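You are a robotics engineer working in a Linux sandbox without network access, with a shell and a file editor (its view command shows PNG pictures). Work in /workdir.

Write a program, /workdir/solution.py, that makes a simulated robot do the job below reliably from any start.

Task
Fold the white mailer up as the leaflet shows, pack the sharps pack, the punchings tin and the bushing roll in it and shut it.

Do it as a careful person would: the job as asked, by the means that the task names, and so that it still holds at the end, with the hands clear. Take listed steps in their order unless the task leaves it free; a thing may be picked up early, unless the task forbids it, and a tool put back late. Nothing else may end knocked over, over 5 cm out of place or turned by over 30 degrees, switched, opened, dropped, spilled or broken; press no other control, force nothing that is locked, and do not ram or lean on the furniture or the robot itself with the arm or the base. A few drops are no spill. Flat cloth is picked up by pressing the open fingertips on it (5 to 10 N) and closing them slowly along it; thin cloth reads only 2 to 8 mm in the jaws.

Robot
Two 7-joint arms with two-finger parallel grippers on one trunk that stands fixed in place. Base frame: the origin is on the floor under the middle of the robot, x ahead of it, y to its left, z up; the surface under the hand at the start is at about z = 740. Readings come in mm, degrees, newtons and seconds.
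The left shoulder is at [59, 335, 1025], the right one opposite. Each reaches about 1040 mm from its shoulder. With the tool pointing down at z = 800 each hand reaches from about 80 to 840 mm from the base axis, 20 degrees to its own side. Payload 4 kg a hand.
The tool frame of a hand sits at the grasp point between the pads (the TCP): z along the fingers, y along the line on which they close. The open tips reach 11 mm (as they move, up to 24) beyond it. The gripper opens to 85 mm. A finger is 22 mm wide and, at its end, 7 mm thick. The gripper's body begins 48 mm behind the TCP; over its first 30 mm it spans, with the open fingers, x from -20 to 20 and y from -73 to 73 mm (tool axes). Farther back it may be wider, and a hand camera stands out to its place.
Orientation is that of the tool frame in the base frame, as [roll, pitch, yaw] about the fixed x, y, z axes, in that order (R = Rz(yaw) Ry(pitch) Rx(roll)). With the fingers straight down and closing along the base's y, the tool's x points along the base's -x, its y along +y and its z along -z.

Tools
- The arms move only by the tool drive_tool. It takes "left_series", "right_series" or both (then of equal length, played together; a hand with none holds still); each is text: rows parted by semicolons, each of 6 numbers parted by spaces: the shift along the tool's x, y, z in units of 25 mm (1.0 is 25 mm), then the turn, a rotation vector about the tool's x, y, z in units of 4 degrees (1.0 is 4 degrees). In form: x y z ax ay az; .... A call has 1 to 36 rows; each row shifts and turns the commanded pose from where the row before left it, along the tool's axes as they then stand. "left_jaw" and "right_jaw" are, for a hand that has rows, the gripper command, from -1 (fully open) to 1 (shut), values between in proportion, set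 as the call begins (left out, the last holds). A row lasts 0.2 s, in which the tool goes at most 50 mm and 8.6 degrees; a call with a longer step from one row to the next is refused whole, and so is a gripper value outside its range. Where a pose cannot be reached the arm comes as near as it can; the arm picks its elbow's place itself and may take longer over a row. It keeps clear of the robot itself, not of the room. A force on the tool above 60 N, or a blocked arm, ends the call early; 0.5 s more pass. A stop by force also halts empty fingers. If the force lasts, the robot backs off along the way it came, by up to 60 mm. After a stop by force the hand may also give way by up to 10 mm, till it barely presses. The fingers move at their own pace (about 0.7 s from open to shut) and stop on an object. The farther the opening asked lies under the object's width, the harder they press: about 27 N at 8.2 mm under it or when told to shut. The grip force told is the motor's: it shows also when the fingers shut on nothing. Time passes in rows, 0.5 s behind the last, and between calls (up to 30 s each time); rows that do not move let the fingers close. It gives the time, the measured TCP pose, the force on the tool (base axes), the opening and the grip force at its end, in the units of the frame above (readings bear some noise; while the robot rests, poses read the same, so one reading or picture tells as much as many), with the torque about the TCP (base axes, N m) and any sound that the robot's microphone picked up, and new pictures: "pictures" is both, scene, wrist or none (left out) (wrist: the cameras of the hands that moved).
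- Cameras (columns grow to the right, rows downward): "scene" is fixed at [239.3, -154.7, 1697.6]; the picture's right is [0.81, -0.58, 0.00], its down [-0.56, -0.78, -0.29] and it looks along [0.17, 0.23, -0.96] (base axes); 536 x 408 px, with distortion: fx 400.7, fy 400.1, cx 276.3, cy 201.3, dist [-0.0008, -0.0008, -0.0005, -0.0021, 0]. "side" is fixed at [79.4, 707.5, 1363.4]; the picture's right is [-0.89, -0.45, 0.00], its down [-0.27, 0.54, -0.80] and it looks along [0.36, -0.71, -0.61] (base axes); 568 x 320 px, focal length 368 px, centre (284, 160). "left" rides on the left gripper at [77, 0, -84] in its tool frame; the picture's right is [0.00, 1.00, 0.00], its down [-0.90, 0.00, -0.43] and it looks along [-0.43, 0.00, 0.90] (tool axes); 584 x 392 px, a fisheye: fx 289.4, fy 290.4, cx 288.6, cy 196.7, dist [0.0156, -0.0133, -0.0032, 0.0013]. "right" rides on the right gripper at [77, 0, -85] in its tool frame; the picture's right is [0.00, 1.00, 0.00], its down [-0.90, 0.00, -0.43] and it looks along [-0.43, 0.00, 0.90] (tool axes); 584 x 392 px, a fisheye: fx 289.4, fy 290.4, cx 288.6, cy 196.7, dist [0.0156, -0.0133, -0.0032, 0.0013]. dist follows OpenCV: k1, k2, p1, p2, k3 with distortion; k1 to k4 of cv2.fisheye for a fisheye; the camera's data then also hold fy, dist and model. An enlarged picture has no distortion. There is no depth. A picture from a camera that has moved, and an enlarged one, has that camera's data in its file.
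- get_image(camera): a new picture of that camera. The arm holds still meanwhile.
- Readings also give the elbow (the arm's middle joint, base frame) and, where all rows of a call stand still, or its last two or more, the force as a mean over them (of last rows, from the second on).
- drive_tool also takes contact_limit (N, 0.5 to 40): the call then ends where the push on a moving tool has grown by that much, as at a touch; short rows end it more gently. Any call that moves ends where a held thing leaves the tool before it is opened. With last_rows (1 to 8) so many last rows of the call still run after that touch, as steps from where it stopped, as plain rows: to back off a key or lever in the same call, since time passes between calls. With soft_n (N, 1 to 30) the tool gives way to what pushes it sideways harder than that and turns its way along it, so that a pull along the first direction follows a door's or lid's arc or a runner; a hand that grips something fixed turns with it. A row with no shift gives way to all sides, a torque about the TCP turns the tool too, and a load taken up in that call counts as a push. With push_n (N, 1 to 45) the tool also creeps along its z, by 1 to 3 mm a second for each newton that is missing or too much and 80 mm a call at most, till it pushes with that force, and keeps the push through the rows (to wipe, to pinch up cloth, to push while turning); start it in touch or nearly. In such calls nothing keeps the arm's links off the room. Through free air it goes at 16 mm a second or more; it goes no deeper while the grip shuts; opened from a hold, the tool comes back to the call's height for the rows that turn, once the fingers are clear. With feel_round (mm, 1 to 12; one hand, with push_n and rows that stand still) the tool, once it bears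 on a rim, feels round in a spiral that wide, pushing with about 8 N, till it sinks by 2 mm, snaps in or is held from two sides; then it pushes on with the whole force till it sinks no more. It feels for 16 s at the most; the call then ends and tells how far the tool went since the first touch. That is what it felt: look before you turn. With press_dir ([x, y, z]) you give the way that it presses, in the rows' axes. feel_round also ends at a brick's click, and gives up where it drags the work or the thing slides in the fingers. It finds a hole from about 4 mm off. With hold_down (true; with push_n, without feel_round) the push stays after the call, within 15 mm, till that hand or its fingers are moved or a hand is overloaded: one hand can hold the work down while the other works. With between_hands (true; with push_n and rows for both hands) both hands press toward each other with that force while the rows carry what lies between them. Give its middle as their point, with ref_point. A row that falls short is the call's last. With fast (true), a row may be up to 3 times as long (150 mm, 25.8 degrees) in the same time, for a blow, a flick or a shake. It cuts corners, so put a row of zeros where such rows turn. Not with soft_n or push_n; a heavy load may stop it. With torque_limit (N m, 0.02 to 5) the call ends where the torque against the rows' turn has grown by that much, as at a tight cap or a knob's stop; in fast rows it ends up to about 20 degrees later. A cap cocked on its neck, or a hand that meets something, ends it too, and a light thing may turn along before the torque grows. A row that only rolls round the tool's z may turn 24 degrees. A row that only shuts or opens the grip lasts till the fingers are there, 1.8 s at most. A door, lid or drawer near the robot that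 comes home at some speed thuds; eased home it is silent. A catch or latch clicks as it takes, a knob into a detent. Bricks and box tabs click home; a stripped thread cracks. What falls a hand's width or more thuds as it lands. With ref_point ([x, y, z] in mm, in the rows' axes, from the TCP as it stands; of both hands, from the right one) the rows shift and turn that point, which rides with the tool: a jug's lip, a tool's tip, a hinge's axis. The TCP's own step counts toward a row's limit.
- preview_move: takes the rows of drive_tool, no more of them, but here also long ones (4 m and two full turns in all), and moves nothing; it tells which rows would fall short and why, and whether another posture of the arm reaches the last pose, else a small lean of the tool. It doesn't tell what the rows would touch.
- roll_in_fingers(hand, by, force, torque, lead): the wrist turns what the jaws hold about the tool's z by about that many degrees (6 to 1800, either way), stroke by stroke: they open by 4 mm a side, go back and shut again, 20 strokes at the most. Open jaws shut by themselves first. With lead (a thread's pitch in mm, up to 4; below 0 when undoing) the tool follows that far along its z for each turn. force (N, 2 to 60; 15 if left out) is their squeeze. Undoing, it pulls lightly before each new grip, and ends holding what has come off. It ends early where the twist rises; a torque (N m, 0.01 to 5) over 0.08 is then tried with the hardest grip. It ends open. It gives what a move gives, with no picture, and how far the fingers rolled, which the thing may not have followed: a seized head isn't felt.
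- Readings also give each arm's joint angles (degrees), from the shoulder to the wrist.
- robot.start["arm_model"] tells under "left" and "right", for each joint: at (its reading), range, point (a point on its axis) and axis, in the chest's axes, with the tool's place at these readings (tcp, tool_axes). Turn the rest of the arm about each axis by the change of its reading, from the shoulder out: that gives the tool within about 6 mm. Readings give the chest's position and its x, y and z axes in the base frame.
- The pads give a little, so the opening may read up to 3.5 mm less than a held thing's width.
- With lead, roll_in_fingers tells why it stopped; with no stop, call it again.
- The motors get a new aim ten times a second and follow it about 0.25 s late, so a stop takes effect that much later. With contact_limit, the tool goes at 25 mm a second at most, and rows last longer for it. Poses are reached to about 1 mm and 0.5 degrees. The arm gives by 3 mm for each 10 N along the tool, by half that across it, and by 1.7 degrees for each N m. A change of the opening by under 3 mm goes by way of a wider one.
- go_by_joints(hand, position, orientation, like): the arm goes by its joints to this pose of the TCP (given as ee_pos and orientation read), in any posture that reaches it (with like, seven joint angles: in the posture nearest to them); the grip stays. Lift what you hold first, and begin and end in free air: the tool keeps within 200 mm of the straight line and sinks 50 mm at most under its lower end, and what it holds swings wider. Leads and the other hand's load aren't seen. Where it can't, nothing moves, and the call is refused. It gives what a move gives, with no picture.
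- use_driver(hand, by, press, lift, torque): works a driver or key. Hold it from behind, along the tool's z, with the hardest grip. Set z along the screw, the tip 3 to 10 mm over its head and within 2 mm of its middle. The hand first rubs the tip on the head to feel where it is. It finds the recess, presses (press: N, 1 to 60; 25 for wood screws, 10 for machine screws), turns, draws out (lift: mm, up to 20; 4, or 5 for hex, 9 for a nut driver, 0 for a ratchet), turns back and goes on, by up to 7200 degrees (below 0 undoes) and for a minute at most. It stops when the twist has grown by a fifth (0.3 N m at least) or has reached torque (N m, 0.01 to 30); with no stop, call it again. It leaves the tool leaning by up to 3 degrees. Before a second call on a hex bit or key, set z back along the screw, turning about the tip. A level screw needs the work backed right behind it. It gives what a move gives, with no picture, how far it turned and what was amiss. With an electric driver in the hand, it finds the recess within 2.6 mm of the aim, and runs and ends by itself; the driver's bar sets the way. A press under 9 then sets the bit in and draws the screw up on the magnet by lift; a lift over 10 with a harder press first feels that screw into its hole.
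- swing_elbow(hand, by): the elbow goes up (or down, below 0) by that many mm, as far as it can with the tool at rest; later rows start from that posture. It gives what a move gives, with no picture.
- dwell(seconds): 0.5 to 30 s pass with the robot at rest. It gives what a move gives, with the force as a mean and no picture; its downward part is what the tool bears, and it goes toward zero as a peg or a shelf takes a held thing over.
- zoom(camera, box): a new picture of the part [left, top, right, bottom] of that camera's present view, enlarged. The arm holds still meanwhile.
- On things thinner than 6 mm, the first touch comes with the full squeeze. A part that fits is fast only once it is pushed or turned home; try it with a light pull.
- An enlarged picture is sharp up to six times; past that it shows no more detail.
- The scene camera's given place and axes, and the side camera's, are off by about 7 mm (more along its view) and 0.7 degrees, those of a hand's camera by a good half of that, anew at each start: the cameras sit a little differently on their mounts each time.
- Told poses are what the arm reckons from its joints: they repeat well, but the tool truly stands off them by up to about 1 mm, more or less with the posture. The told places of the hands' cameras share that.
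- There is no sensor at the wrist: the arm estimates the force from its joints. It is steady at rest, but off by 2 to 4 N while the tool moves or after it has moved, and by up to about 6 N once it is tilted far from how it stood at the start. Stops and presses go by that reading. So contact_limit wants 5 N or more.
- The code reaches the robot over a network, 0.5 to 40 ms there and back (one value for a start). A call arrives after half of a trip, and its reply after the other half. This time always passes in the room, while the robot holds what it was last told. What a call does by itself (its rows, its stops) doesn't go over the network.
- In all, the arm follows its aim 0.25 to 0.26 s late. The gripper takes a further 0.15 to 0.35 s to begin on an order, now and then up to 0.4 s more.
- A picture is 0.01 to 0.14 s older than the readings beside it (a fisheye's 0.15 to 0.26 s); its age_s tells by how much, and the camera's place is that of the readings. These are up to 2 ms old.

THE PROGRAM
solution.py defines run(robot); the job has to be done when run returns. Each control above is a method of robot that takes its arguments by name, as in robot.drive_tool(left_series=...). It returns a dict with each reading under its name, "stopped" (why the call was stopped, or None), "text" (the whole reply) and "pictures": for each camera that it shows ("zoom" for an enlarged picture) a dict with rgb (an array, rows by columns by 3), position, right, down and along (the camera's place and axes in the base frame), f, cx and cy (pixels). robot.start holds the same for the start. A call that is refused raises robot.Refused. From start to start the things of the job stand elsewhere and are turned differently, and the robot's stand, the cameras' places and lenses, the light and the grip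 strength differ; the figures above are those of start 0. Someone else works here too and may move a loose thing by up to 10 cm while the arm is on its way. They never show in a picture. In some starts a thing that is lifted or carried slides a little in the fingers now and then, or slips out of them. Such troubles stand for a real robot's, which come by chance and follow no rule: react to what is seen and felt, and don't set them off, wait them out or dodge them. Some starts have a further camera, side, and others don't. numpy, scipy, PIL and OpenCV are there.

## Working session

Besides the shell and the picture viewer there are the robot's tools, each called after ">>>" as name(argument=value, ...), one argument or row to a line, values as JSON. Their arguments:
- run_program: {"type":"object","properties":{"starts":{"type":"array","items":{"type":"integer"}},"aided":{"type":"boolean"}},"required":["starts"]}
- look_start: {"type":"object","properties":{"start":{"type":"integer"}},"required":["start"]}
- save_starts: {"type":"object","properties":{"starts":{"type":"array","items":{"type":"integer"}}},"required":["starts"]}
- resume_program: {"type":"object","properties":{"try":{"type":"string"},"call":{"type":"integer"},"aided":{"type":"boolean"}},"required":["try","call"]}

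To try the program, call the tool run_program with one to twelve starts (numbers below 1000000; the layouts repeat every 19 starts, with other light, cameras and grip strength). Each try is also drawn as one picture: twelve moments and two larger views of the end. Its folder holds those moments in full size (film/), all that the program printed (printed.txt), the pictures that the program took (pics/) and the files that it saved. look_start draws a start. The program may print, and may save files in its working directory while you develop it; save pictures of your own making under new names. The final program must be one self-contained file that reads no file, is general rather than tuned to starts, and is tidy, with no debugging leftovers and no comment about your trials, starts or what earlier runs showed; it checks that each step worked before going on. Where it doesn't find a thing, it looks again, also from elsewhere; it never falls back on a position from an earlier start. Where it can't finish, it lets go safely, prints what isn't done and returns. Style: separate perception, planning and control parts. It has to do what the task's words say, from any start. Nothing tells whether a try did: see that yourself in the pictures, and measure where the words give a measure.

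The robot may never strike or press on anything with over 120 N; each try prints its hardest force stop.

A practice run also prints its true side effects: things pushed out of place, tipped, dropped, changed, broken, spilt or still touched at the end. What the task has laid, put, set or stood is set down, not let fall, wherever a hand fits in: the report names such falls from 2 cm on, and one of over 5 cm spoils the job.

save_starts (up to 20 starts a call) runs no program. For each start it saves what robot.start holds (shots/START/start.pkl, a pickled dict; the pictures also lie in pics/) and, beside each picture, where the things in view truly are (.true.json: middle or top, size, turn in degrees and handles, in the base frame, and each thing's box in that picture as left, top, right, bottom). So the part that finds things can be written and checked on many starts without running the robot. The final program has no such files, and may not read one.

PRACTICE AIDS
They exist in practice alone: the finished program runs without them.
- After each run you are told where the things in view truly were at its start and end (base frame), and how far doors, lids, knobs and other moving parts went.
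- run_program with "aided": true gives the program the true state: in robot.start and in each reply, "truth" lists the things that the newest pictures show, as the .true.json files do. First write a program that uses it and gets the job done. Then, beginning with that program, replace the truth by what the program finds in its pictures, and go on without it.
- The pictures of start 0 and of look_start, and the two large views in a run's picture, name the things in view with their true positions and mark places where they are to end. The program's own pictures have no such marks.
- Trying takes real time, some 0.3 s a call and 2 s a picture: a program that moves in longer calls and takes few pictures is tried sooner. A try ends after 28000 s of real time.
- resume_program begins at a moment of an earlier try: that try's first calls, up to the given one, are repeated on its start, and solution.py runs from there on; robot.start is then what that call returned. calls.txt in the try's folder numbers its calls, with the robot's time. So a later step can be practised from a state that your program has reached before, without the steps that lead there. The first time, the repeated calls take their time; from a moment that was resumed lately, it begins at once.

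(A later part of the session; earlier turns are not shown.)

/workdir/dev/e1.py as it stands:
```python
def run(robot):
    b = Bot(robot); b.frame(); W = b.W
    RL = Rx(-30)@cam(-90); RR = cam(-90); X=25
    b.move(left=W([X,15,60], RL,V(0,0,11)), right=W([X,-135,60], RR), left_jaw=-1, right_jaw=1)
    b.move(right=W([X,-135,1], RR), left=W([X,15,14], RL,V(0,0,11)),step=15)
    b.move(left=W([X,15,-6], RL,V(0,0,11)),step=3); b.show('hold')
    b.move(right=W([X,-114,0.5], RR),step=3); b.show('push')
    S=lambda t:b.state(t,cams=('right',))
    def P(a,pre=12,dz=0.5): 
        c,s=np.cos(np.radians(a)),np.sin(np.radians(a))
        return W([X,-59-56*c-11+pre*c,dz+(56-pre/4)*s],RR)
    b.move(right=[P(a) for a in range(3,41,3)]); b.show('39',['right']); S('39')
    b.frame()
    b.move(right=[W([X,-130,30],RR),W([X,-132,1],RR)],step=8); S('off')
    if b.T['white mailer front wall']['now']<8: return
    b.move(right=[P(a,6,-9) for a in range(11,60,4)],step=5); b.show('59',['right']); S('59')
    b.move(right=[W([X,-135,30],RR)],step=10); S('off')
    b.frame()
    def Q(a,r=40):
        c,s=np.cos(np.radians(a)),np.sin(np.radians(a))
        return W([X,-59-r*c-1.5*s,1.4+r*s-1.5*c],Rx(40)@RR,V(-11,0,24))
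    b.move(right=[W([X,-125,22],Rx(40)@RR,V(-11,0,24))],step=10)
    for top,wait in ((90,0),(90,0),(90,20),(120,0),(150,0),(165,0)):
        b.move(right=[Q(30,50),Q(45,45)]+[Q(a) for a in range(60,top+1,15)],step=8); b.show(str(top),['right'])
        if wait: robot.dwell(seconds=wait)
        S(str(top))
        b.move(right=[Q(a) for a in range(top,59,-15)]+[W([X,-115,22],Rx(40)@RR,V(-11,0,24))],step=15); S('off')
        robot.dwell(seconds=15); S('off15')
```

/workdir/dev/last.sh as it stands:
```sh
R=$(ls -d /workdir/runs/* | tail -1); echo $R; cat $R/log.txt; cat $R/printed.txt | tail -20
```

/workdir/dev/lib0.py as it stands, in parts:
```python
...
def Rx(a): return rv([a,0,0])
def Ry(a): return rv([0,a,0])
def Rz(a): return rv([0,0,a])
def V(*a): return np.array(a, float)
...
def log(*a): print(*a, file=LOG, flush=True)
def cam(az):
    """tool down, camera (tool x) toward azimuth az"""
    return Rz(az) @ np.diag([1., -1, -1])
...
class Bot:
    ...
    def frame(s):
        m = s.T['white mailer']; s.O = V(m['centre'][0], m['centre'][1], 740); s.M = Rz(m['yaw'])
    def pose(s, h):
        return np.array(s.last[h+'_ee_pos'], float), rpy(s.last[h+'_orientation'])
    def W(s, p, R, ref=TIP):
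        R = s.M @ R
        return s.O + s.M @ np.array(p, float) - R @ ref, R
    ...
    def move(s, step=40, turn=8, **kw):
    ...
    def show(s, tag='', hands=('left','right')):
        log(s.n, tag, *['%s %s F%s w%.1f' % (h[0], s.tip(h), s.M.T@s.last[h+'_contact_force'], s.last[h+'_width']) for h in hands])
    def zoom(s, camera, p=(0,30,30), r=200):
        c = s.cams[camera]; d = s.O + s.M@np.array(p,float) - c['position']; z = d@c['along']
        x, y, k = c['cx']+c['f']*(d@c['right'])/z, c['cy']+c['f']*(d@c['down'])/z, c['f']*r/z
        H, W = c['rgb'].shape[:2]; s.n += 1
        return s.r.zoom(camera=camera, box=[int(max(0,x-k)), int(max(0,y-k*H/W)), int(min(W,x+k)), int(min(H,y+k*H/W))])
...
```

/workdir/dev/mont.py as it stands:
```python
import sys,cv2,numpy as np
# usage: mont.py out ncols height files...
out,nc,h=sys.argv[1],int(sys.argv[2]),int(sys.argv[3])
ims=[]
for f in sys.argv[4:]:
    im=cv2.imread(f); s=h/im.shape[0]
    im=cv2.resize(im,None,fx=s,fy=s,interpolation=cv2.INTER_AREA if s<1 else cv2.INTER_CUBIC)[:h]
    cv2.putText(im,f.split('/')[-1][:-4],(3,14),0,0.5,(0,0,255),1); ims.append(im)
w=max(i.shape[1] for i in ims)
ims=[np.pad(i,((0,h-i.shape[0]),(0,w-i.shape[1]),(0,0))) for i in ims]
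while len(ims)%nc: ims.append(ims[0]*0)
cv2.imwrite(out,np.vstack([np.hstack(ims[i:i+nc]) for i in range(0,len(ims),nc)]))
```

>>> run_program(
  starts=[10],
  aided=true,
)

```text
start 10: the program ran to its end; ended at 168 s after 50 calls; force stops 0; side effects: spares mailer is still touched; picture: runs/010_start10/film.png
truly, at the start (base frame, mm): white mailer middle [482.0, 26.0, 741.0], turned -81.0 degrees; sharps pack middle [668.0, -240.0, 748.0], turned -158.0 degrees; white mailer inside top [486.0, 27.0, 743.0], turned -81.0 degrees; punchings tin middle [369.0, -191.0, 749.0], turned 174.0 degrees; bushing roll middle [652.0, -148.0, 748.0], turned 136.0 degrees; care kit case middle [517.0, -395.0, 754.0], turned -90.0 degrees; white mailer left outer wall middle [464.0, 147.0, 741.0], turned to -0.0 degrees (shut 90.0, open 0.0); white mailer front wall middle [396.0, 13.0, 741.0], turned to 0.0 degrees (shut 90.0, open 0.0); white mailer left front ear middle [379.0, 128.0, 741.0], turned to -0.0 degrees (shut 90.0, open 0.0); white mailer left wall top middle [459.0, 179.0, 741.0], turned to 0.0 degrees (shut 90.0, open 0.0); white mailer back wall middle [570.0, 40.0, 741.0], turned to -0.0 degrees (shut 90.0, open 0.0); white mailer left back ear middle [550.0, 154.0, 741.0], turned to 0.0 degrees (shut 90.0, open 0.0); small cleaner bottle middle [587.0, -600.0, 786.0], turned -90.0 degrees; white mailer left inner wall middle [454.0, 211.0, 741.0], turned to 0.0 degrees (shut 90.0, open 0.0); white mailer right inner wall middle [511.0, -158.0, 741.0], turned to 0.0 degrees (shut 90.0, open 0.0); humidity gauge middle [447.0, -600.0, 755.0], turned -90.0 degrees
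truly, at the end (base frame, mm): white mailer middle [488.0, 25.0, 741.0], turned -81.0 degrees; sharps pack middle [668.0, -240.0, 748.0], turned -158.0 degrees; white mailer inside top [492.0, 26.0, 743.0], turned -81.0 degrees; punchings tin middle [369.0, -191.0, 749.0], turned 174.0 degrees; bushing roll middle [652.0, -148.0, 748.0], turned 136.0 degrees; white mailer back wall middle [575.0, 39.0, 741.0], turned to 0.0 degrees (shut 90.0, open 0.0); white mailer front wall middle [424.0, 15.0, 770.0], turned to 77.7 degrees (shut 90.0, open 0.0); white mailer right outer wall middle [507.0, -96.0, 742.0], turned to 0.1 degrees (shut 90.0, open 0.0); white mailer right back ear middle [592.0, -76.0, 742.0], turned to 0.1 degrees (shut 90.0, open 0.0); white mailer right front ear middle [439.0, -99.0, 768.0], turned to -6.9 degrees (shut 90.0, open 0.0); white mailer right wall top middle [512.0, -128.0, 742.0], turned to -0.0 degrees (shut 90.0, open 0.0); white mailer left outer wall middle [469.0, 147.0, 742.0], turned to 0.0 degrees (shut 90.0, open 0.0); white mailer left front ear middle [403.0, 129.0, 768.0], turned to -6.9 degrees (shut 90.0, open 0.0); white mailer left back ear middle [556.0, 153.0, 742.0], turned to 0.0 degrees (shut 90.0, open 0.0); white mailer lid middle [661.0, 52.0, 742.0], turned to -0.0 degrees (shut 90.0, open 0.0); white mailer right inner wall middle [517.0, -159.0, 742.0], turned to -0.0 degrees (shut 90.0, open 0.0)
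truly, parts that move: white mailer left outer wall turns from 90 (shut) to 0 (open) degrees: -0 at the start, -0 to 0.3 on the way, 0 at the end; white mailer front wall turns from 90 (shut) to 0 (open) degrees: 0 at the start, 0 to 143.8 on the way, 77.7 at the end; white mailer left front ear turns from 90 (shut) to 0 (open) degrees: -0 at the start, -18.5 to 0.3 on the way, -6.9 at the end; white mailer left wall top turns from 90 (shut) to 0 (open) degrees: 0 at the start, 0 to 0 on the way, 0 at the end; white mailer back wall turns from 90 (shut) to 0 (open) degrees: -0 at the start, -0 to -0 on the way, 0 at the end; white mailer left back ear turns from 90 (shut) to 0 (open) degrees: 0 at the start, 0 to 0 on the way, 0 at the end; white mailer left inner wall turns from 90 (shut) to 0 (open) degrees: 0 at the start, 0 to 0 on the way, 0 at the end; white mailer right inner wall turns from 90 (shut) to 0 (open) degrees: 0 at the start, 0 to 0 on the way, -0 at the end
```

```bash
sh /workdir/dev/last.sh | cut -c1-62
```

```text
/workdir/runs/010_start10
3 hold l [25.7  8.4 -3.6] F[-7.7 -7.1 29.6] w85.5 r [  25.3 -1
4 push l [27.4 12.2 -3.8] F[-2.5  0.1 25.1] w86.1 r [  25.2 -1
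5 39 r [  25.7 -111.9   32.5] F[  0.3 -11.3   0.5] w0.0
6 # 39  [488.0, 26.0, 741.0] -81.0 0 F=34 B=0 lid=-0 LFe=0 LBe
8 # off  [488.0, 26.0, 741.0] -81.0 0 F=11 B=0 lid=-0 LFe=0 LB
9 59 r [ 24.2 -99.9  37.8] F[-0.1 -8.4  4.3] w0.0
10 # 59  [489.0, 26.0, 741.0] -81.0 0 F=59 B=0 lid=-0 LFe=0 LB
12 # off  [489.0, 26.0, 741.0] -81.0 0 F=26 B=0 lid=-0 LFe=0 L
14 90 r [ 24.8 -70.8  34.1] F[-0.5 -7.   2.4] w0.0
15 # 90  [489.0, 26.0, 741.0] -81.0 0 F=87 B=0 lid=-0 LFe=0 LB
17 # off  [489.0, 26.0, 741.0] -81.0 0 F=42 B=0 lid=-0 LFe=0 L
18 # off15  [488.0, 26.0, 741.0] -81.0 0 F=42 B=0 lid=-0 LFe=0
19 90 r [ 25.  -71.7  34. ] F[-0.1 -6.   1.3] w0.0
20 # 90  [488.0, 26.0, 741.0] -81.0 0 F=86 B=0 lid=-0 LFe=0 LB
22 # off  [488.0, 26.0, 741.0] -81.0 0 F=44 B=0 lid=-0 LFe=0 L
23 # off15  [488.0, 26.0, 741.0] -81.0 0 F=44 B=0 lid=-0 LFe=0
24 90 r [ 24.9 -71.2  33.4] F[ 0.8 -5.1  0.1] w0.0
25 # 90  [488.0, 26.0, 741.0] -81.0 0 F=87 B=0 lid=-0 LFe=0 LB
27 # off  [488.0, 26.0, 741.0] -81.0 0 F=50 B=0 lid=-0 LFe=0 L
28 # off15  [488.0, 26.0, 741.0] -81.0 0 F=50 B=0 lid=-0 LFe=0
29 120 r [ 24.9 -51.1  29.7] F[ 1.5 -6.5  2.8] w0.0
30 # 120  [488.0, 26.0, 741.0] -81.0 0 F=117 B=0 lid=-0 LFe=0 
32 # off  [488.0, 26.0, 741.0] -81.0 0 F=58 B=0 lid=-0 LFe=0 L
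33 # off15  [488.0, 26.0, 741.0] -81.0 0 F=58 B=0 lid=-0 LFe=0
34 150 r [ 25.1 -38.9  20.7] F[  3.2 -12.7  16.8] w0.0
35 # 150  [488.0, 26.0, 741.0] -81.0 0 F=140 B=0 lid=-0 LFe=-1
37 # off  [488.0, 26.0, 741.0] -81.0 0 F=71 B=0 lid=-0 LFe=-1 
38 # off15  [488.0, 25.0, 741.0] -81.0 0 F=71 B=0 lid=-0 LFe=-
39 165 r [ 24.5 -38.1  19. ] F[  5.7 -23.3  35. ] w0.0
40 # 165  [488.0, 26.0, 741.0] -81.0 0 F=144 B=0 lid=-0 LFe=-1
42 # off  [488.0, 26.0, 741.0] -81.0 0 F=78 B=0 lid=-0 LFe=-7 
43 # off15  [488.0, 25.0, 741.0] -81.0 0 F=78 B=0 lid=-0 LFe=-
```

```bash
cd /workdir; python - <<'EOF'
s=open('dev/e1.py').read()
i=s.index("    for top,wait in")
s=s[:i]+'''    import time,os
    log(os.getcwd(), os.path.exists('/workdir/dev/lib0.py'))
    for top,wait in ((135,0),(135,10),(135,20),(135,30),(135,60),(135,120)):
        t0=time.time()
        b.move(right=[Q(45,45)]+[Q(a,45) for a in range(60,top+1,15)],step=15); b.show(str(top),['right'])
        for k in range(0,wait,30): robot.dwell(seconds=min(30,wait))
        S(str(top))
        b.move(right=[Q(a,45) for a in range(top,44,-15)],step=15); S('off%d'%wait); log(time.time()-t0)
    for k in range(3): robot.dwell(seconds=30); S('rest')
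'''
open('dev/e1.py','w').write(s)
EOF
cat dev/lib0.py dev/e1.py > solution.py
```

```text
(no output)
```

>>> run_program(
  starts=[10],
  aided=true,
)

```text
start 10: the program ran to its end; ended at 382 s after 52 calls; force stops 0; side effects: spares mailer is still touched; picture: runs/011_start10/film.png
truly, at the start (base frame, mm): white mailer middle [482.0, 26.0, 741.0], turned -81.0 degrees; sharps pack middle [668.0, -240.0, 748.0], turned -158.0 degrees; white mailer inside top [486.0, 27.0, 743.0], turned -81.0 degrees; punchings tin middle [369.0, -191.0, 749.0], turned 174.0 degrees; bushing roll middle [652.0, -148.0, 748.0], turned 136.0 degrees; care kit case middle [517.0, -395.0, 754.0], turned -90.0 degrees; white mailer left outer wall middle [464.0, 147.0, 741.0], turned to -0.0 degrees (shut 90.0, open 0.0); white mailer front wall middle [396.0, 13.0, 741.0], turned to 0.0 degrees (shut 90.0, open 0.0); white mailer left front ear middle [379.0, 128.0, 741.0], turned to -0.0 degrees (shut 90.0, open 0.0); white mailer left wall top middle [459.0, 179.0, 741.0], turned to 0.0 degrees (shut 90.0, open 0.0); white mailer back wall middle [570.0, 40.0, 741.0], turned to -0.0 degrees (shut 90.0, open 0.0); white mailer left back ear middle [550.0, 154.0, 741.0], turned to 0.0 degrees (shut 90.0, open 0.0); small cleaner bottle middle [587.0, -600.0, 786.0], turned -90.0 degrees; white mailer left inner wall middle [454.0, 211.0, 741.0], turned to 0.0 degrees (shut 90.0, open 0.0); white mailer right inner wall middle [511.0, -158.0, 741.0], turned to 0.0 degrees (shut 90.0, open 0.0); humidity gauge middle [447.0, -600.0, 755.0], turned -90.0 degrees
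truly, at the end (base frame, mm): white mailer middle [488.0, 25.0, 741.0], turned -81.0 degrees; sharps pack middle [668.0, -240.0, 748.0], turned -158.0 degrees; white mailer inside top [492.0, 26.0, 743.0], turned -81.0 degrees; punchings tin middle [369.0, -191.0, 749.0], turned 174.0 degrees; bushing roll middle [652.0, -148.0, 748.0], turned 136.0 degrees; white mailer front wall middle [425.0, 15.0, 770.0], turned to 79.6 degrees (shut 90.0, open 0.0); white mailer back wall middle [576.0, 39.0, 741.0], turned to 0.0 degrees (shut 90.0, open 0.0); white mailer right outer wall middle [507.0, -96.0, 742.0], turned to 0.0 degrees (shut 90.0, open 0.0); white mailer right front ear middle [443.0, -99.0, 769.0], turned to -0.3 degrees (shut 90.0, open 0.0); white mailer right back ear middle [592.0, -76.0, 742.0], turned to 0.2 degrees (shut 90.0, open 0.0); white mailer right wall top middle [512.0, -128.0, 742.0], turned to -0.0 degrees (shut 90.0, open 0.0); white mailer left outer wall middle [469.0, 146.0, 742.0], turned to 0.0 degrees (shut 90.0, open 0.0); white mailer left front ear middle [407.0, 130.0, 769.0], turned to -0.3 degrees (shut 90.0, open 0.0); white mailer left back ear middle [556.0, 153.0, 742.0], turned to 0.0 degrees (shut 90.0, open 0.0); white mailer lid middle [661.0, 52.0, 742.0], turned to -0.0 degrees (shut 90.0, open 0.0); white mailer right inner wall middle [517.0, -159.0, 742.0], turned to -0.0 degrees (shut 90.0, open 0.0)
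truly, parts that move: white mailer left outer wall turns from 90 (shut) to 0 (open) degrees: -0 at the start, -0 to 0.2 on the way, 0 at the end; white mailer front wall turns from 90 (shut) to 0 (open) degrees: 0 at the start, 0 to 134.1 on the way, 79.6 at the end; white mailer left front ear turns from 90 (shut) to 0 (open) degrees: -0 at the start, -0.3 to 0.1 on the way, -0.3 at the end; white mailer left wall top turns from 90 (shut) to 0 (open) degrees: 0 at the start, 0 to 0 on the way, 0 at the end; white mailer back wall turns from 90 (shut) to 0 (open) degrees: -0 at the start, -0 to 0.1 on the way, 0 at the end; white mailer left back ear turns from 90 (shut) to 0 (open) degrees: 0 at the start, 0 to 0 on the way, 0 at the end; white mailer left inner wall turns from 90 (shut) to 0 (open) degrees: 0 at the start, 0 to 0 on the way, 0 at the end; white mailer right inner wall turns from 90 (shut) to 0 (open) degrees: 0 at the start, 0 to 0 on the way, -0 at the end
```

```bash
sh /workdir/dev/last.sh | cut -c1-68
```

```text
/workdir/runs/011_start10
3 hold l [25.6  8.5 -3.7] F[-7.8 -7.1 29.2] w85.5 r [  25.1 -136.2  
4 push l [27.5 12.2 -4. ] F[-2.4 -0.3 25. ] w86.1 r [  25.1 -122.8  
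5 39 r [  25.7 -112.    32.3] F[ 1.  -9.8  1.4] w0.0
6 # 39  [489.0, 26.0, 741.0] -81.0 0 F=33 B=0 lid=-0 LFe=0 LBe=0 RFe
8 # off  [489.0, 26.0, 741.0] -81.0 0 F=11 B=0 lid=-0 LFe=0 LBe=0 RF
9 59 r [ 24.6 -99.9  37.7] F[ 2.1 -7.3  5.9] w0.0
10 # 59  [489.0, 26.0, 741.0] -81.0 0 F=60 B=0 lid=-0 LFe=0 LBe=0 RF
12 # off  [489.0, 26.0, 741.0] -81.0 0 F=27 B=0 lid=-0 LFe=0 LBe=0 R
/workdir/runs/011_start10 True
14 135 r [ 24.8 -37.9  27.8] F[ 0.7 -5.1  4.2] w0.0
15 # 135  [489.0, 26.0, 741.0] -81.0 0 F=133 B=0 lid=-0 LFe=0 LBe=0 
17 # off0  [489.0, 26.0, 741.0] -81.0 0 F=67 B=0 lid=-0 LFe=0 LBe=0 
7.929049015045166
18 135 r [ 25.2 -37.9  27.8] F[-0.3 -5.2  2.4] w0.0
19 # 135  [489.0, 26.0, 741.0] -81.0 0 F=134 B=0 lid=-0 LFe=-0 LBe=0
21 # off10  [489.0, 26.0, 741.0] -81.0 0 F=79 B=0 lid=-0 LFe=-0 LBe=
15.5581796169281
22 135 r [ 24.8 -38.1  27.6] F[-0.1 -4.2  3.2] w0.0
23 # 135  [489.0, 26.0, 741.0] -81.0 0 F=134 B=0 lid=-0 LFe=-0 LBe=0
25 # off20  [489.0, 26.0, 741.0] -81.0 0 F=80 B=0 lid=-0 LFe=-0 LBe=
26.88583493232727
26 135 r [ 25.  -37.9  27.2] F[ 0.3 -4.   3.1] w0.0
27 # 135  [489.0, 26.0, 741.0] -81.0 0 F=134 B=0 lid=-0 LFe=-0 LBe=0
29 # off30  [489.0, 26.0, 741.0] -81.0 0 F=80 B=0 lid=-0 LFe=-0 LBe=
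36.010658979415894
30 135 r [ 25.  -37.7  27.2] F[-0.4 -3.7  3.3] w0.0
31 # 135  [489.0, 26.0, 741.0] -81.0 0 F=134 B=0 lid=-0 LFe=-0 LBe=0
33 # off60  [489.0, 26.0, 741.0] -81.0 0 F=80 B=0 lid=-0 LFe=-0 LBe=
79.75622534751892
34 135 r [ 25.1 -37.7  27.2] F[ 0.1 -4.1  2.9] w0.0
35 # 135  [489.0, 25.0, 741.0] -81.0 0 F=134 B=0 lid=-0 LFe=-0 LBe=0
37 # off120  [489.0, 25.0, 741.0] -81.0 0 F=80 B=0 lid=-0 LFe=-0 LBe
145.9289083480835
38 # rest  [489.0, 25.0, 741.0] -81.0 0 F=80 B=0 lid=-0 LFe=-0 LBe=0
39 # rest  [488.0, 25.0, 741.0] -81.0 0 F=80 B=0 lid=-0 LFe=-0 LBe=0
40 # rest  [488.0, 25.0, 741.0] -81.0 0 F=80 B=0 lid=-0 LFe=-0 LBe=0
```

```bash
cd /workdir; for g in osmesa egl; do MUJOCO_GL=$g timeout 60 python -c "
import mujoco,time
m=mujoco.MjModel.from_xml_string('<mujoco><worldbody><geom size=\".1\"/></worldbody></mujoco>');d=mujoco.MjData(m);mujoco.mj_forward(m,d)
r=mujoco.Renderer(m,300,400);r.update_scene(d);t=time.time();print('$g',r.render().mean(),time.time()-t)" 2>&1 | tail -1; done
python dev/mont.py dev/v.png 2 480 runs/011_start10/film/0[38]_*.png
```

```text
AttributeError: 'NoneType' object has no attribute 'glGetError'
AttributeError: 'NoneType' object has no attribute 'eglQueryString'
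```

```bash
cd /workdir; cat > dev/e1.py <<'EOF'
def run(robot):
    import time
    log(time.time())
    b = Bot(robot); b.frame(); W = b.W
    c = robot.start['pictures']['scene']; b.cams = dict(robot.start['pictures'])
    out=[]
    b.O=V(400,0,1000); b.M=Rz(-90)
    b.move(right=W([400,0,0],cam(-90)),left=W([-200,0,0],cam(0)),left_jaw=1)
    for R,j in ((Ry(-90)@cam(0),1),(Ry(-90)@cam(0),-1),(Ry(-90)@cam(90),1)):
        b.move(left=W([100,0,0],Rx(5)@R,V(0,0,0)),left_jaw=j); b.move(left=[b.cmd['left']]*3)
        out.append((b.zoom('scene',(0,20,0),190)['pictures']['zoom'],b.pose('left'))); log(b.last['left_joint angles'])
    for j in (-.5,0,.5,.8): b.move(left=[b.cmd['left']]*4,left_jaw=j); log(j,b.last['left_width'])
    pickle.dump(out,open('z.pkl','wb'))
    log(time.time())
EOF
cat dev/lib0.py dev/e1.py > solution.py
```

```text
(no output)
```

>>> run_program(
  starts=[1,7,4],
  aided=true,
)

```text
start 1: the program ran to its end; ended at 23 s after 14 calls; force stops 0; side effects: none; picture: runs/012_start1/film.png
truly, at the start (base frame, mm): white mailer middle [436.0, 151.0, 741.0], turned -84.0 degrees; sharps pack middle [722.0, -103.0, 748.0], turned 150.0 degrees; white mailer inside top [440.0, 151.0, 743.0], turned -84.0 degrees; punchings tin middle [446.0, -136.0, 749.0], turned -146.0 degrees; bushing roll middle [598.0, -12.0, 748.0], turned -139.0 degrees; white mailer left back ear middle [509.0, 275.0, 741.0], turned to 0.0 degrees (shut 90.0, open 0.0); white mailer back wall middle [523.0, 160.0, 741.0], turned to -0.0 degrees (shut 90.0, open 0.0); white mailer left outer wall middle [422.0, 273.0, 741.0], turned to -0.0 degrees (shut 90.0, open 0.0); white mailer left lid wing middle [599.0, 272.0, 741.0],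 turned to 0.0 degrees (shut 90.0, open 0.0); white mailer left wall top middle [419.0, 305.0, 741.0], turned to 0.0 degrees (shut 90.0, open 0.0); white mailer lid middle [609.0, 170.0, 741.0], turned to -0.0 degrees (shut 90.0, open 0.0); white mailer left inner wall middle [416.0, 336.0, 741.0], turned to 0.0 degrees (shut 90.0, open 0.0); care kit case middle [517.0, -295.0, 754.0], turned -90.0 degrees; white mailer left front ear middle [337.0, 257.0, 741.0], turned to -0.0 degrees (shut 90.0, open 0.0); white mailer front wall middle [348.0, 141.0, 741.0], turned to 0.0 degrees (shut 90.0, open 0.0); white mailer right back ear middle [534.0, 45.0, 741.0], turned to 0.0 degrees (shut 90.0, open 0.0)
truly, at the end (base frame, mm): white mailer middle [436.0, 151.0, 741.0], turned -84.0 degrees; sharps pack middle [722.0, -103.0, 748.0], turned 150.0 degrees; white mailer inside top [440.0, 151.0, 743.0], turned -84.0 degrees; punchings tin middle [446.0, -136.0, 749.0], turned -146.0 degrees; bushing roll middle [598.0, -12.0, 748.0], turned -139.0 degrees; white mailer right inner wall middle [456.0, -35.0, 741.0], turned to 0.0 degrees (shut 90.0, open 0.0); white mailer right wall top middle [452.0, -3.0, 741.0], turned to 0.0 degrees (shut 90.0, open 0.0); white mailer right front ear middle [362.0, 26.0, 741.0], turned to -0.0 degrees (shut 90.0, open 0.0); humidity gauge middle [447.0, -500.0, 755.0], turned -90.0 degrees; white mailer right outer wall middle [449.0, 29.0, 741.0], turned to -0.0 degrees (shut 90.0, open 0.0); care kit case middle [517.0, -295.0, 754.0], turned -90.0 degrees; oil bottle middle [492.0, -585.0, 780.0], turned -90.0 degrees; small cleaner bottle middle [587.0, -500.0, 786.0], turned -90.0 degrees; white mailer right back ear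 middle [534.0, 45.0, 741.0], turned to 0.0 degrees (shut 90.0, open 0.0); key brush middle [387.0, -620.0, 758.0], turned -86.0 degrees; white mailer front wall middle [348.0, 141.0, 741.0], turned to 0.0 degrees (shut 90.0, open 0.0)
truly, parts that move: white mailer left back ear turns from 90 (shut) to 0 (open) degrees: 0 at the start, 0 to 0 on the way, 0 at the end; white mailer back wall turns from 90 (shut) to 0 (open) degrees: -0 at the start, -0 to -0 on the way, -0 at the end; white mailer left outer wall turns from 90 (shut) to 0 (open) degrees: -0 at the start, -0 to -0 on the way, -0 at the end; white mailer left lid wing turns from 90 (shut) to 0 (open) degrees: 0 at the start, 0 to 0 on the way, 0 at the end; white mailer left wall top turns from 90 (shut) to 0 (open) degrees: 0 at the start, 0 to 0 on the way, 0 at the end; white mailer lid turns from 90 (shut) to 0 (open) degrees: -0 at the start, -0 to -0 on the way, -0 at the end; white mailer left inner wall turns from 90 (shut) to 0 (open) degrees: 0 at the start, 0 to 0 on the way, 0 at the end; white mailer left front ear turns from 90 (shut) to 0 (open) degrees: -0 at the start, -0 to -0 on the way, -0 at the end

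start 7: the program ran to its end; ended at 22 s after 14 calls; force stops 0; side effects: none; picture: runs/012_start7/film.png
truly, at the start (base frame, mm): white mailer middle [369.0, 135.0, 741.0], turned -77.0 degrees; sharps pack middle [586.0, -89.0, 748.0], turned -29.0 degrees; white mailer inside top [373.0, 136.0, 743.0], turned -77.0 degrees; punchings tin middle [427.0, -193.0, 749.0], turned -104.0 degrees; bushing roll middle [313.0, -104.0, 748.0], turned -114.0 degrees; white mailer lid middle [538.0, 176.0, 741.0], turned to -0.0 degrees (shut 90.0, open 0.0); care kit case middle [467.0, -345.0, 754.0], turned -90.0 degrees; white mailer right inner wall middle [412.0, -46.0, 741.0], turned to 0.0 degrees (shut 90.0, open 0.0); white mailer left lid wing middle [516.0, 277.0, 741.0], turned to 0.0 degrees (shut 90.0, open 0.0); white mailer back wall middle [455.0, 156.0, 741.0], turned to -0.0 degrees (shut 90.0, open 0.0); white mailer left back ear middle [426.0, 268.0, 741.0], turned to 0.0 degrees (shut 90.0, open 0.0); white mailer tuck flap middle [619.0, 195.0, 741.0], turned to -0.0 degrees (shut 90.0, open 0.0); white mailer right wall top middle [405.0, -15.0, 741.0], turned to 0.0 degrees (shut 90.0, open 0.0); white mailer right lid wing middle [564.0, 76.0, 741.0], turned to 0.0 degrees (shut 90.0, open 0.0); white mailer right back ear middle [480.0, 43.0, 741.0], turned to 0.0 degrees (shut 90.0, open 0.0); white mailer left outer wall middle [340.0, 255.0, 741.0], turned to -0.0 degrees (shut 90.0, open 0.0)
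truly, at the end (base frame, mm): white mailer middle [369.0, 135.0, 741.0], turned -77.0 degrees; sharps pack middle [586.0, -89.0, 748.0], turned -29.0 degrees; white mailer inside top [373.0, 136.0, 743.0], turned -77.0 degrees; punchings tin middle [427.0, -193.0, 749.0], turned -104.0 degrees; bushing roll middle [313.0, -104.0, 748.0], turned -114.0 degrees; white mailer right inner wall middle [412.0, -46.0, 741.0], turned to 0.0 degrees (shut 90.0, open 0.0); white mailer right wall top middle [405.0, -15.0, 741.0], turned to 0.0 degrees (shut 90.0, open 0.0); white mailer right outer wall middle [397.0, 16.0, 741.0], turned to -0.0 degrees (shut 90.0, open 0.0); care kit case middle [467.0, -345.0, 754.0], turned -90.0 degrees; white mailer right front ear middle [311.0, 3.0, 741.0], turned to -0.0 degrees (shut 90.0, open 0.0); white mailer right back ear middle [480.0, 43.0, 741.0], turned to 0.0 degrees (shut 90.0, open 0.0); humidity gauge middle [397.0, -550.0, 755.0], turned -90.0 degrees; small cleaner bottle middle [537.0, -550.0, 786.0], turned -90.0 degrees; oil bottle middle [442.0, -635.0, 780.0], turned -90.0 degrees; white mailer right lid wing middle [564.0, 76.0, 741.0], turned to 0.0 degrees (shut 90.0, open 0.0); white mailer front wall middle [283.0, 115.0, 741.0], turned to 0.0 degrees (shut 90.0, open 0.0)
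truly, parts that move: white mailer lid turns from 90 (shut) to 0 (open) degrees: -0 at the start, -0 to -0 on the way, -0 at the end; white mailer right inner wall turns from 90 (shut) to 0 (open) degrees: 0 at the start, 0 to 0 on the way, 0 at the end; white mailer left lid wing turns from 90 (shut) to 0 (open) degrees: 0 at the start, 0 to 0 on the way, 0 at the end; white mailer back wall turns from 90 (shut) to 0 (open) degrees: -0 at the start, -0 to -0 on the way, -0 at the end; white mailer left back ear turns from 90 (shut) to 0 (open) degrees: 0 at the start, 0 to 0 on the way, 0 at the end; white mailer tuck flap turns from 90 (shut) to 0 (open) degrees: -0 at the start, -0 to -0 on the way, -0 at the end; white mailer right wall top turns from 90 (shut) to 0 (open) degrees: 0 at the start, 0 to 0 on the way, 0 at the end; white mailer right lid wing turns from 90 (shut) to 0 (open) degrees: 0 at the start, 0 to 0 on the way, 0 at the end

start 4: the program ran to its end; ended at 22 s after 14 calls; force stops 0; side effects: none; picture: runs/012_start4/film.png
truly, at the start (base frame, mm): white mailer middle [319.0, 162.0, 741.0], turned -64.0 degrees; sharps pack middle [500.0, -91.0, 748.0], turned -3.0 degrees; white mailer inside top [323.0, 164.0, 743.0], turned -64.0 degrees; punchings tin middle [576.0, 47.0, 749.0], turned -41.0 degrees; bushing roll middle [611.0, -81.0, 748.0], turned -70.0 degrees; small cleaner bottle middle [487.0, -450.0, 786.0], turned -90.0 degrees; care kit case middle [417.0, -245.0, 754.0], turned -90.0 degrees; polish bottle middle [497.0, -540.0, 791.0], turned -90.0 degrees; white mailer lid middle [476.0, 239.0, 741.0], turned to -0.0 degrees (shut 90.0, open 0.0); white mailer left lid wing middle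 [431.0, 333.0, 741.0], turned to 0.0 degrees (shut 90.0, open 0.0); humidity gauge middle [347.0, -450.0, 755.0], turned -90.0 degrees; white mailer tuck flap middle [550.0, 276.0, 741.0], turned to -0.0 degrees (shut 90.0, open 0.0); white mailer back wall middle [398.0, 201.0, 741.0], turned to -0.0 degrees (shut 90.0, open 0.0); oil bottle middle [392.0, -535.0, 780.0], turned -90.0 degrees; white mailer left back ear middle [346.0, 305.0, 741.0], turned to 0.0 degrees (shut 90.0, open 0.0); white mailer right lid wing middle [523.0, 147.0, 741.0], turned to 0.0 degrees (shut 90.0, open 0.0)
truly, at the end (base frame, mm): white mailer middle [319.0, 162.0, 741.0], turned -64.0 degrees; sharps pack middle [500.0, -91.0, 748.0], turned -3.0 degrees; white mailer inside top [323.0, 164.0, 743.0], turned -64.0 degrees; punchings tin middle [576.0, 47.0, 749.0], turned -41.0 degrees; bushing roll middle [611.0, -81.0, 748.0], turned -70.0 degrees; small cleaner bottle middle [487.0, -450.0, 786.0], turned -90.0 degrees; white mailer right inner wall middle [402.0, -5.0, 741.0], turned to 0.0 degrees (shut 90.0, open 0.0); humidity gauge middle [347.0, -450.0, 755.0], turned -90.0 degrees; oil bottle middle [392.0, -535.0, 780.0], turned -90.0 degrees; white mailer right wall top middle [388.0, 23.0, 741.0], turned to 0.0 degrees (shut 90.0, open 0.0); care kit case middle [417.0, -245.0, 754.0], turned -90.0 degrees; polish bottle middle [497.0, -540.0, 791.0], turned -90.0 degrees; white mailer right outer wall middle [374.0, 52.0, 741.0], turned to -0.0 degrees (shut 90.0, open 0.0); white mailer right front ear middle [293.0, 20.0, 741.0], turned to -0.0 degrees (shut 90.0, open 0.0); white mailer right back ear middle [449.0, 97.0, 741.0], turned to 0.0 degrees (shut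 90.0, open 0.0); key brush middle [287.0, -570.0, 758.0], turned -86.0 degrees
truly, parts that move: white mailer lid turns from 90 (shut) to 0 (open) degrees: -0 at the start, -0 to -0 on the way, -0 at the end; white mailer left lid wing turns from 90 (shut) to 0 (open) degrees: 0 at the start, 0 to 0 on the way, 0 at the end; white mailer tuck flap turns from 90 (shut) to 0 (open) degrees: -0 at the start, -0 to -0 on the way, -0 at the end; white mailer back wall turns from 90 (shut) to 0 (open) degrees: -0 at the start, -0 to -0 on the way, -0 at the end; white mailer left back ear turns from 90 (shut) to 0 (open) degrees: 0 at the start, 0 to 0 on the way, 0 at the end; white mailer right lid wing turns from 90 (shut) to 0 (open) degrees: 0 at the start, 0 to 0 on the way, 0 at the end; white mailer right back ear turns from 90 (shut) to 0 (open) degrees: 0 at the start, 0 to 0 on the way, 0 at the end; white mailer right inner wall turns from 90 (shut) to 0 (open) degrees: 0 at the start, 0 to 0 on the way, 0 at the end
```

```bash
cd /workdir; tail -n 20 runs/01[234]*/log.txt; python - <<'EOF'
import pickle,numpy as np,cv2,glob
out=pickle.load(open(glob.glob('runs/01[234]_start1/z.pkl')[0],'rb'))
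ims=[]
for i,(c,(p,R)) in enumerate(out):
    s=3;u,v=np.meshgrid(np.arange(250*s),np.arange(200*s))
    ax=R[:,1] if i<2 else R[:,0]
    off=-100 if i<2 else -70
    P=p+(u[...,None]/s-215)*R[:,2]+(v[...,None]/s+off)*ax
    d=P-c['position']; z=d@c['along']; x=c['cx']+c['f']*(d@c['right'])/z; y=c['cy']+c['f']*(d@c['down'])/z
    im=cv2.remap(c['rgb'],x.astype('f'),y.astype('f'),cv2.INTER_CUBIC)[:,:,::-1]; im=(255*(im/255)**.55).astype(np.uint8).copy()
    for k in range(-200,40,20): cv2.line(im,((k+215)*s,0),((k+215)*s,600),(0,200,0),1); cv2.putText(im,str(k),((k+215)*s,12),0,.4,(0,0,255))
    for k in range(-100,140,20): cv2.line(im,(0,(k-off)*s),(750,(k-off)*s),(0,200,0),1); cv2.putText(im,str(k),(720,(k-off)*s),0,.4,(0,0,255))
    ims.append(im)
cv2.imwrite('dev/v.png',np.hstack(ims))
EOF
```

```text
==> runs/012_start1/log.txt <==
1798026269.1600537
[22.6, 47.3, 4.5, 123.3, -109.7, 89.9, 174.7]
[22.6, 47.3, 4.5, 123.3, -109.7, 89.9, 174.7]
[14.9, 47.5, -6.3, 123.3, -108.3, 82.4, 87.5]
-0.5 64.1
0 42.9
0.5 20.9
0.8 8.1
1798026285.7568574

==> runs/012_start4/log.txt <==
1798026270.4794304
[-25.4, 100.9, -92.6, 121.9, -46.8, -10.0, 150.2]
[-25.4, 100.9, -92.6, 121.9, -46.8, -10.0, 150.2]
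[-23.6, 110.4, -102.1, 122.0, -66.9, -21.1, 84.4]
-0.5 64.4
0 42.4
0.5 21.2
0.8 8.8
1798026288.0124624

==> runs/012_start7/log.txt <==
1798026270.790641
[22.2, 47.1, 3.8, 123.4, -109.6, 89.1, 174.8]
[22.2, 47.0, 3.8, 123.4, -109.6, 89.1, 174.8]
[14.3, 47.9, -7.0, 123.2, -108.1, 82.3, 88.0]
-0.5 63.5
0 42.5
0.5 21.7
0.8 9.3
1798026289.7091491
```

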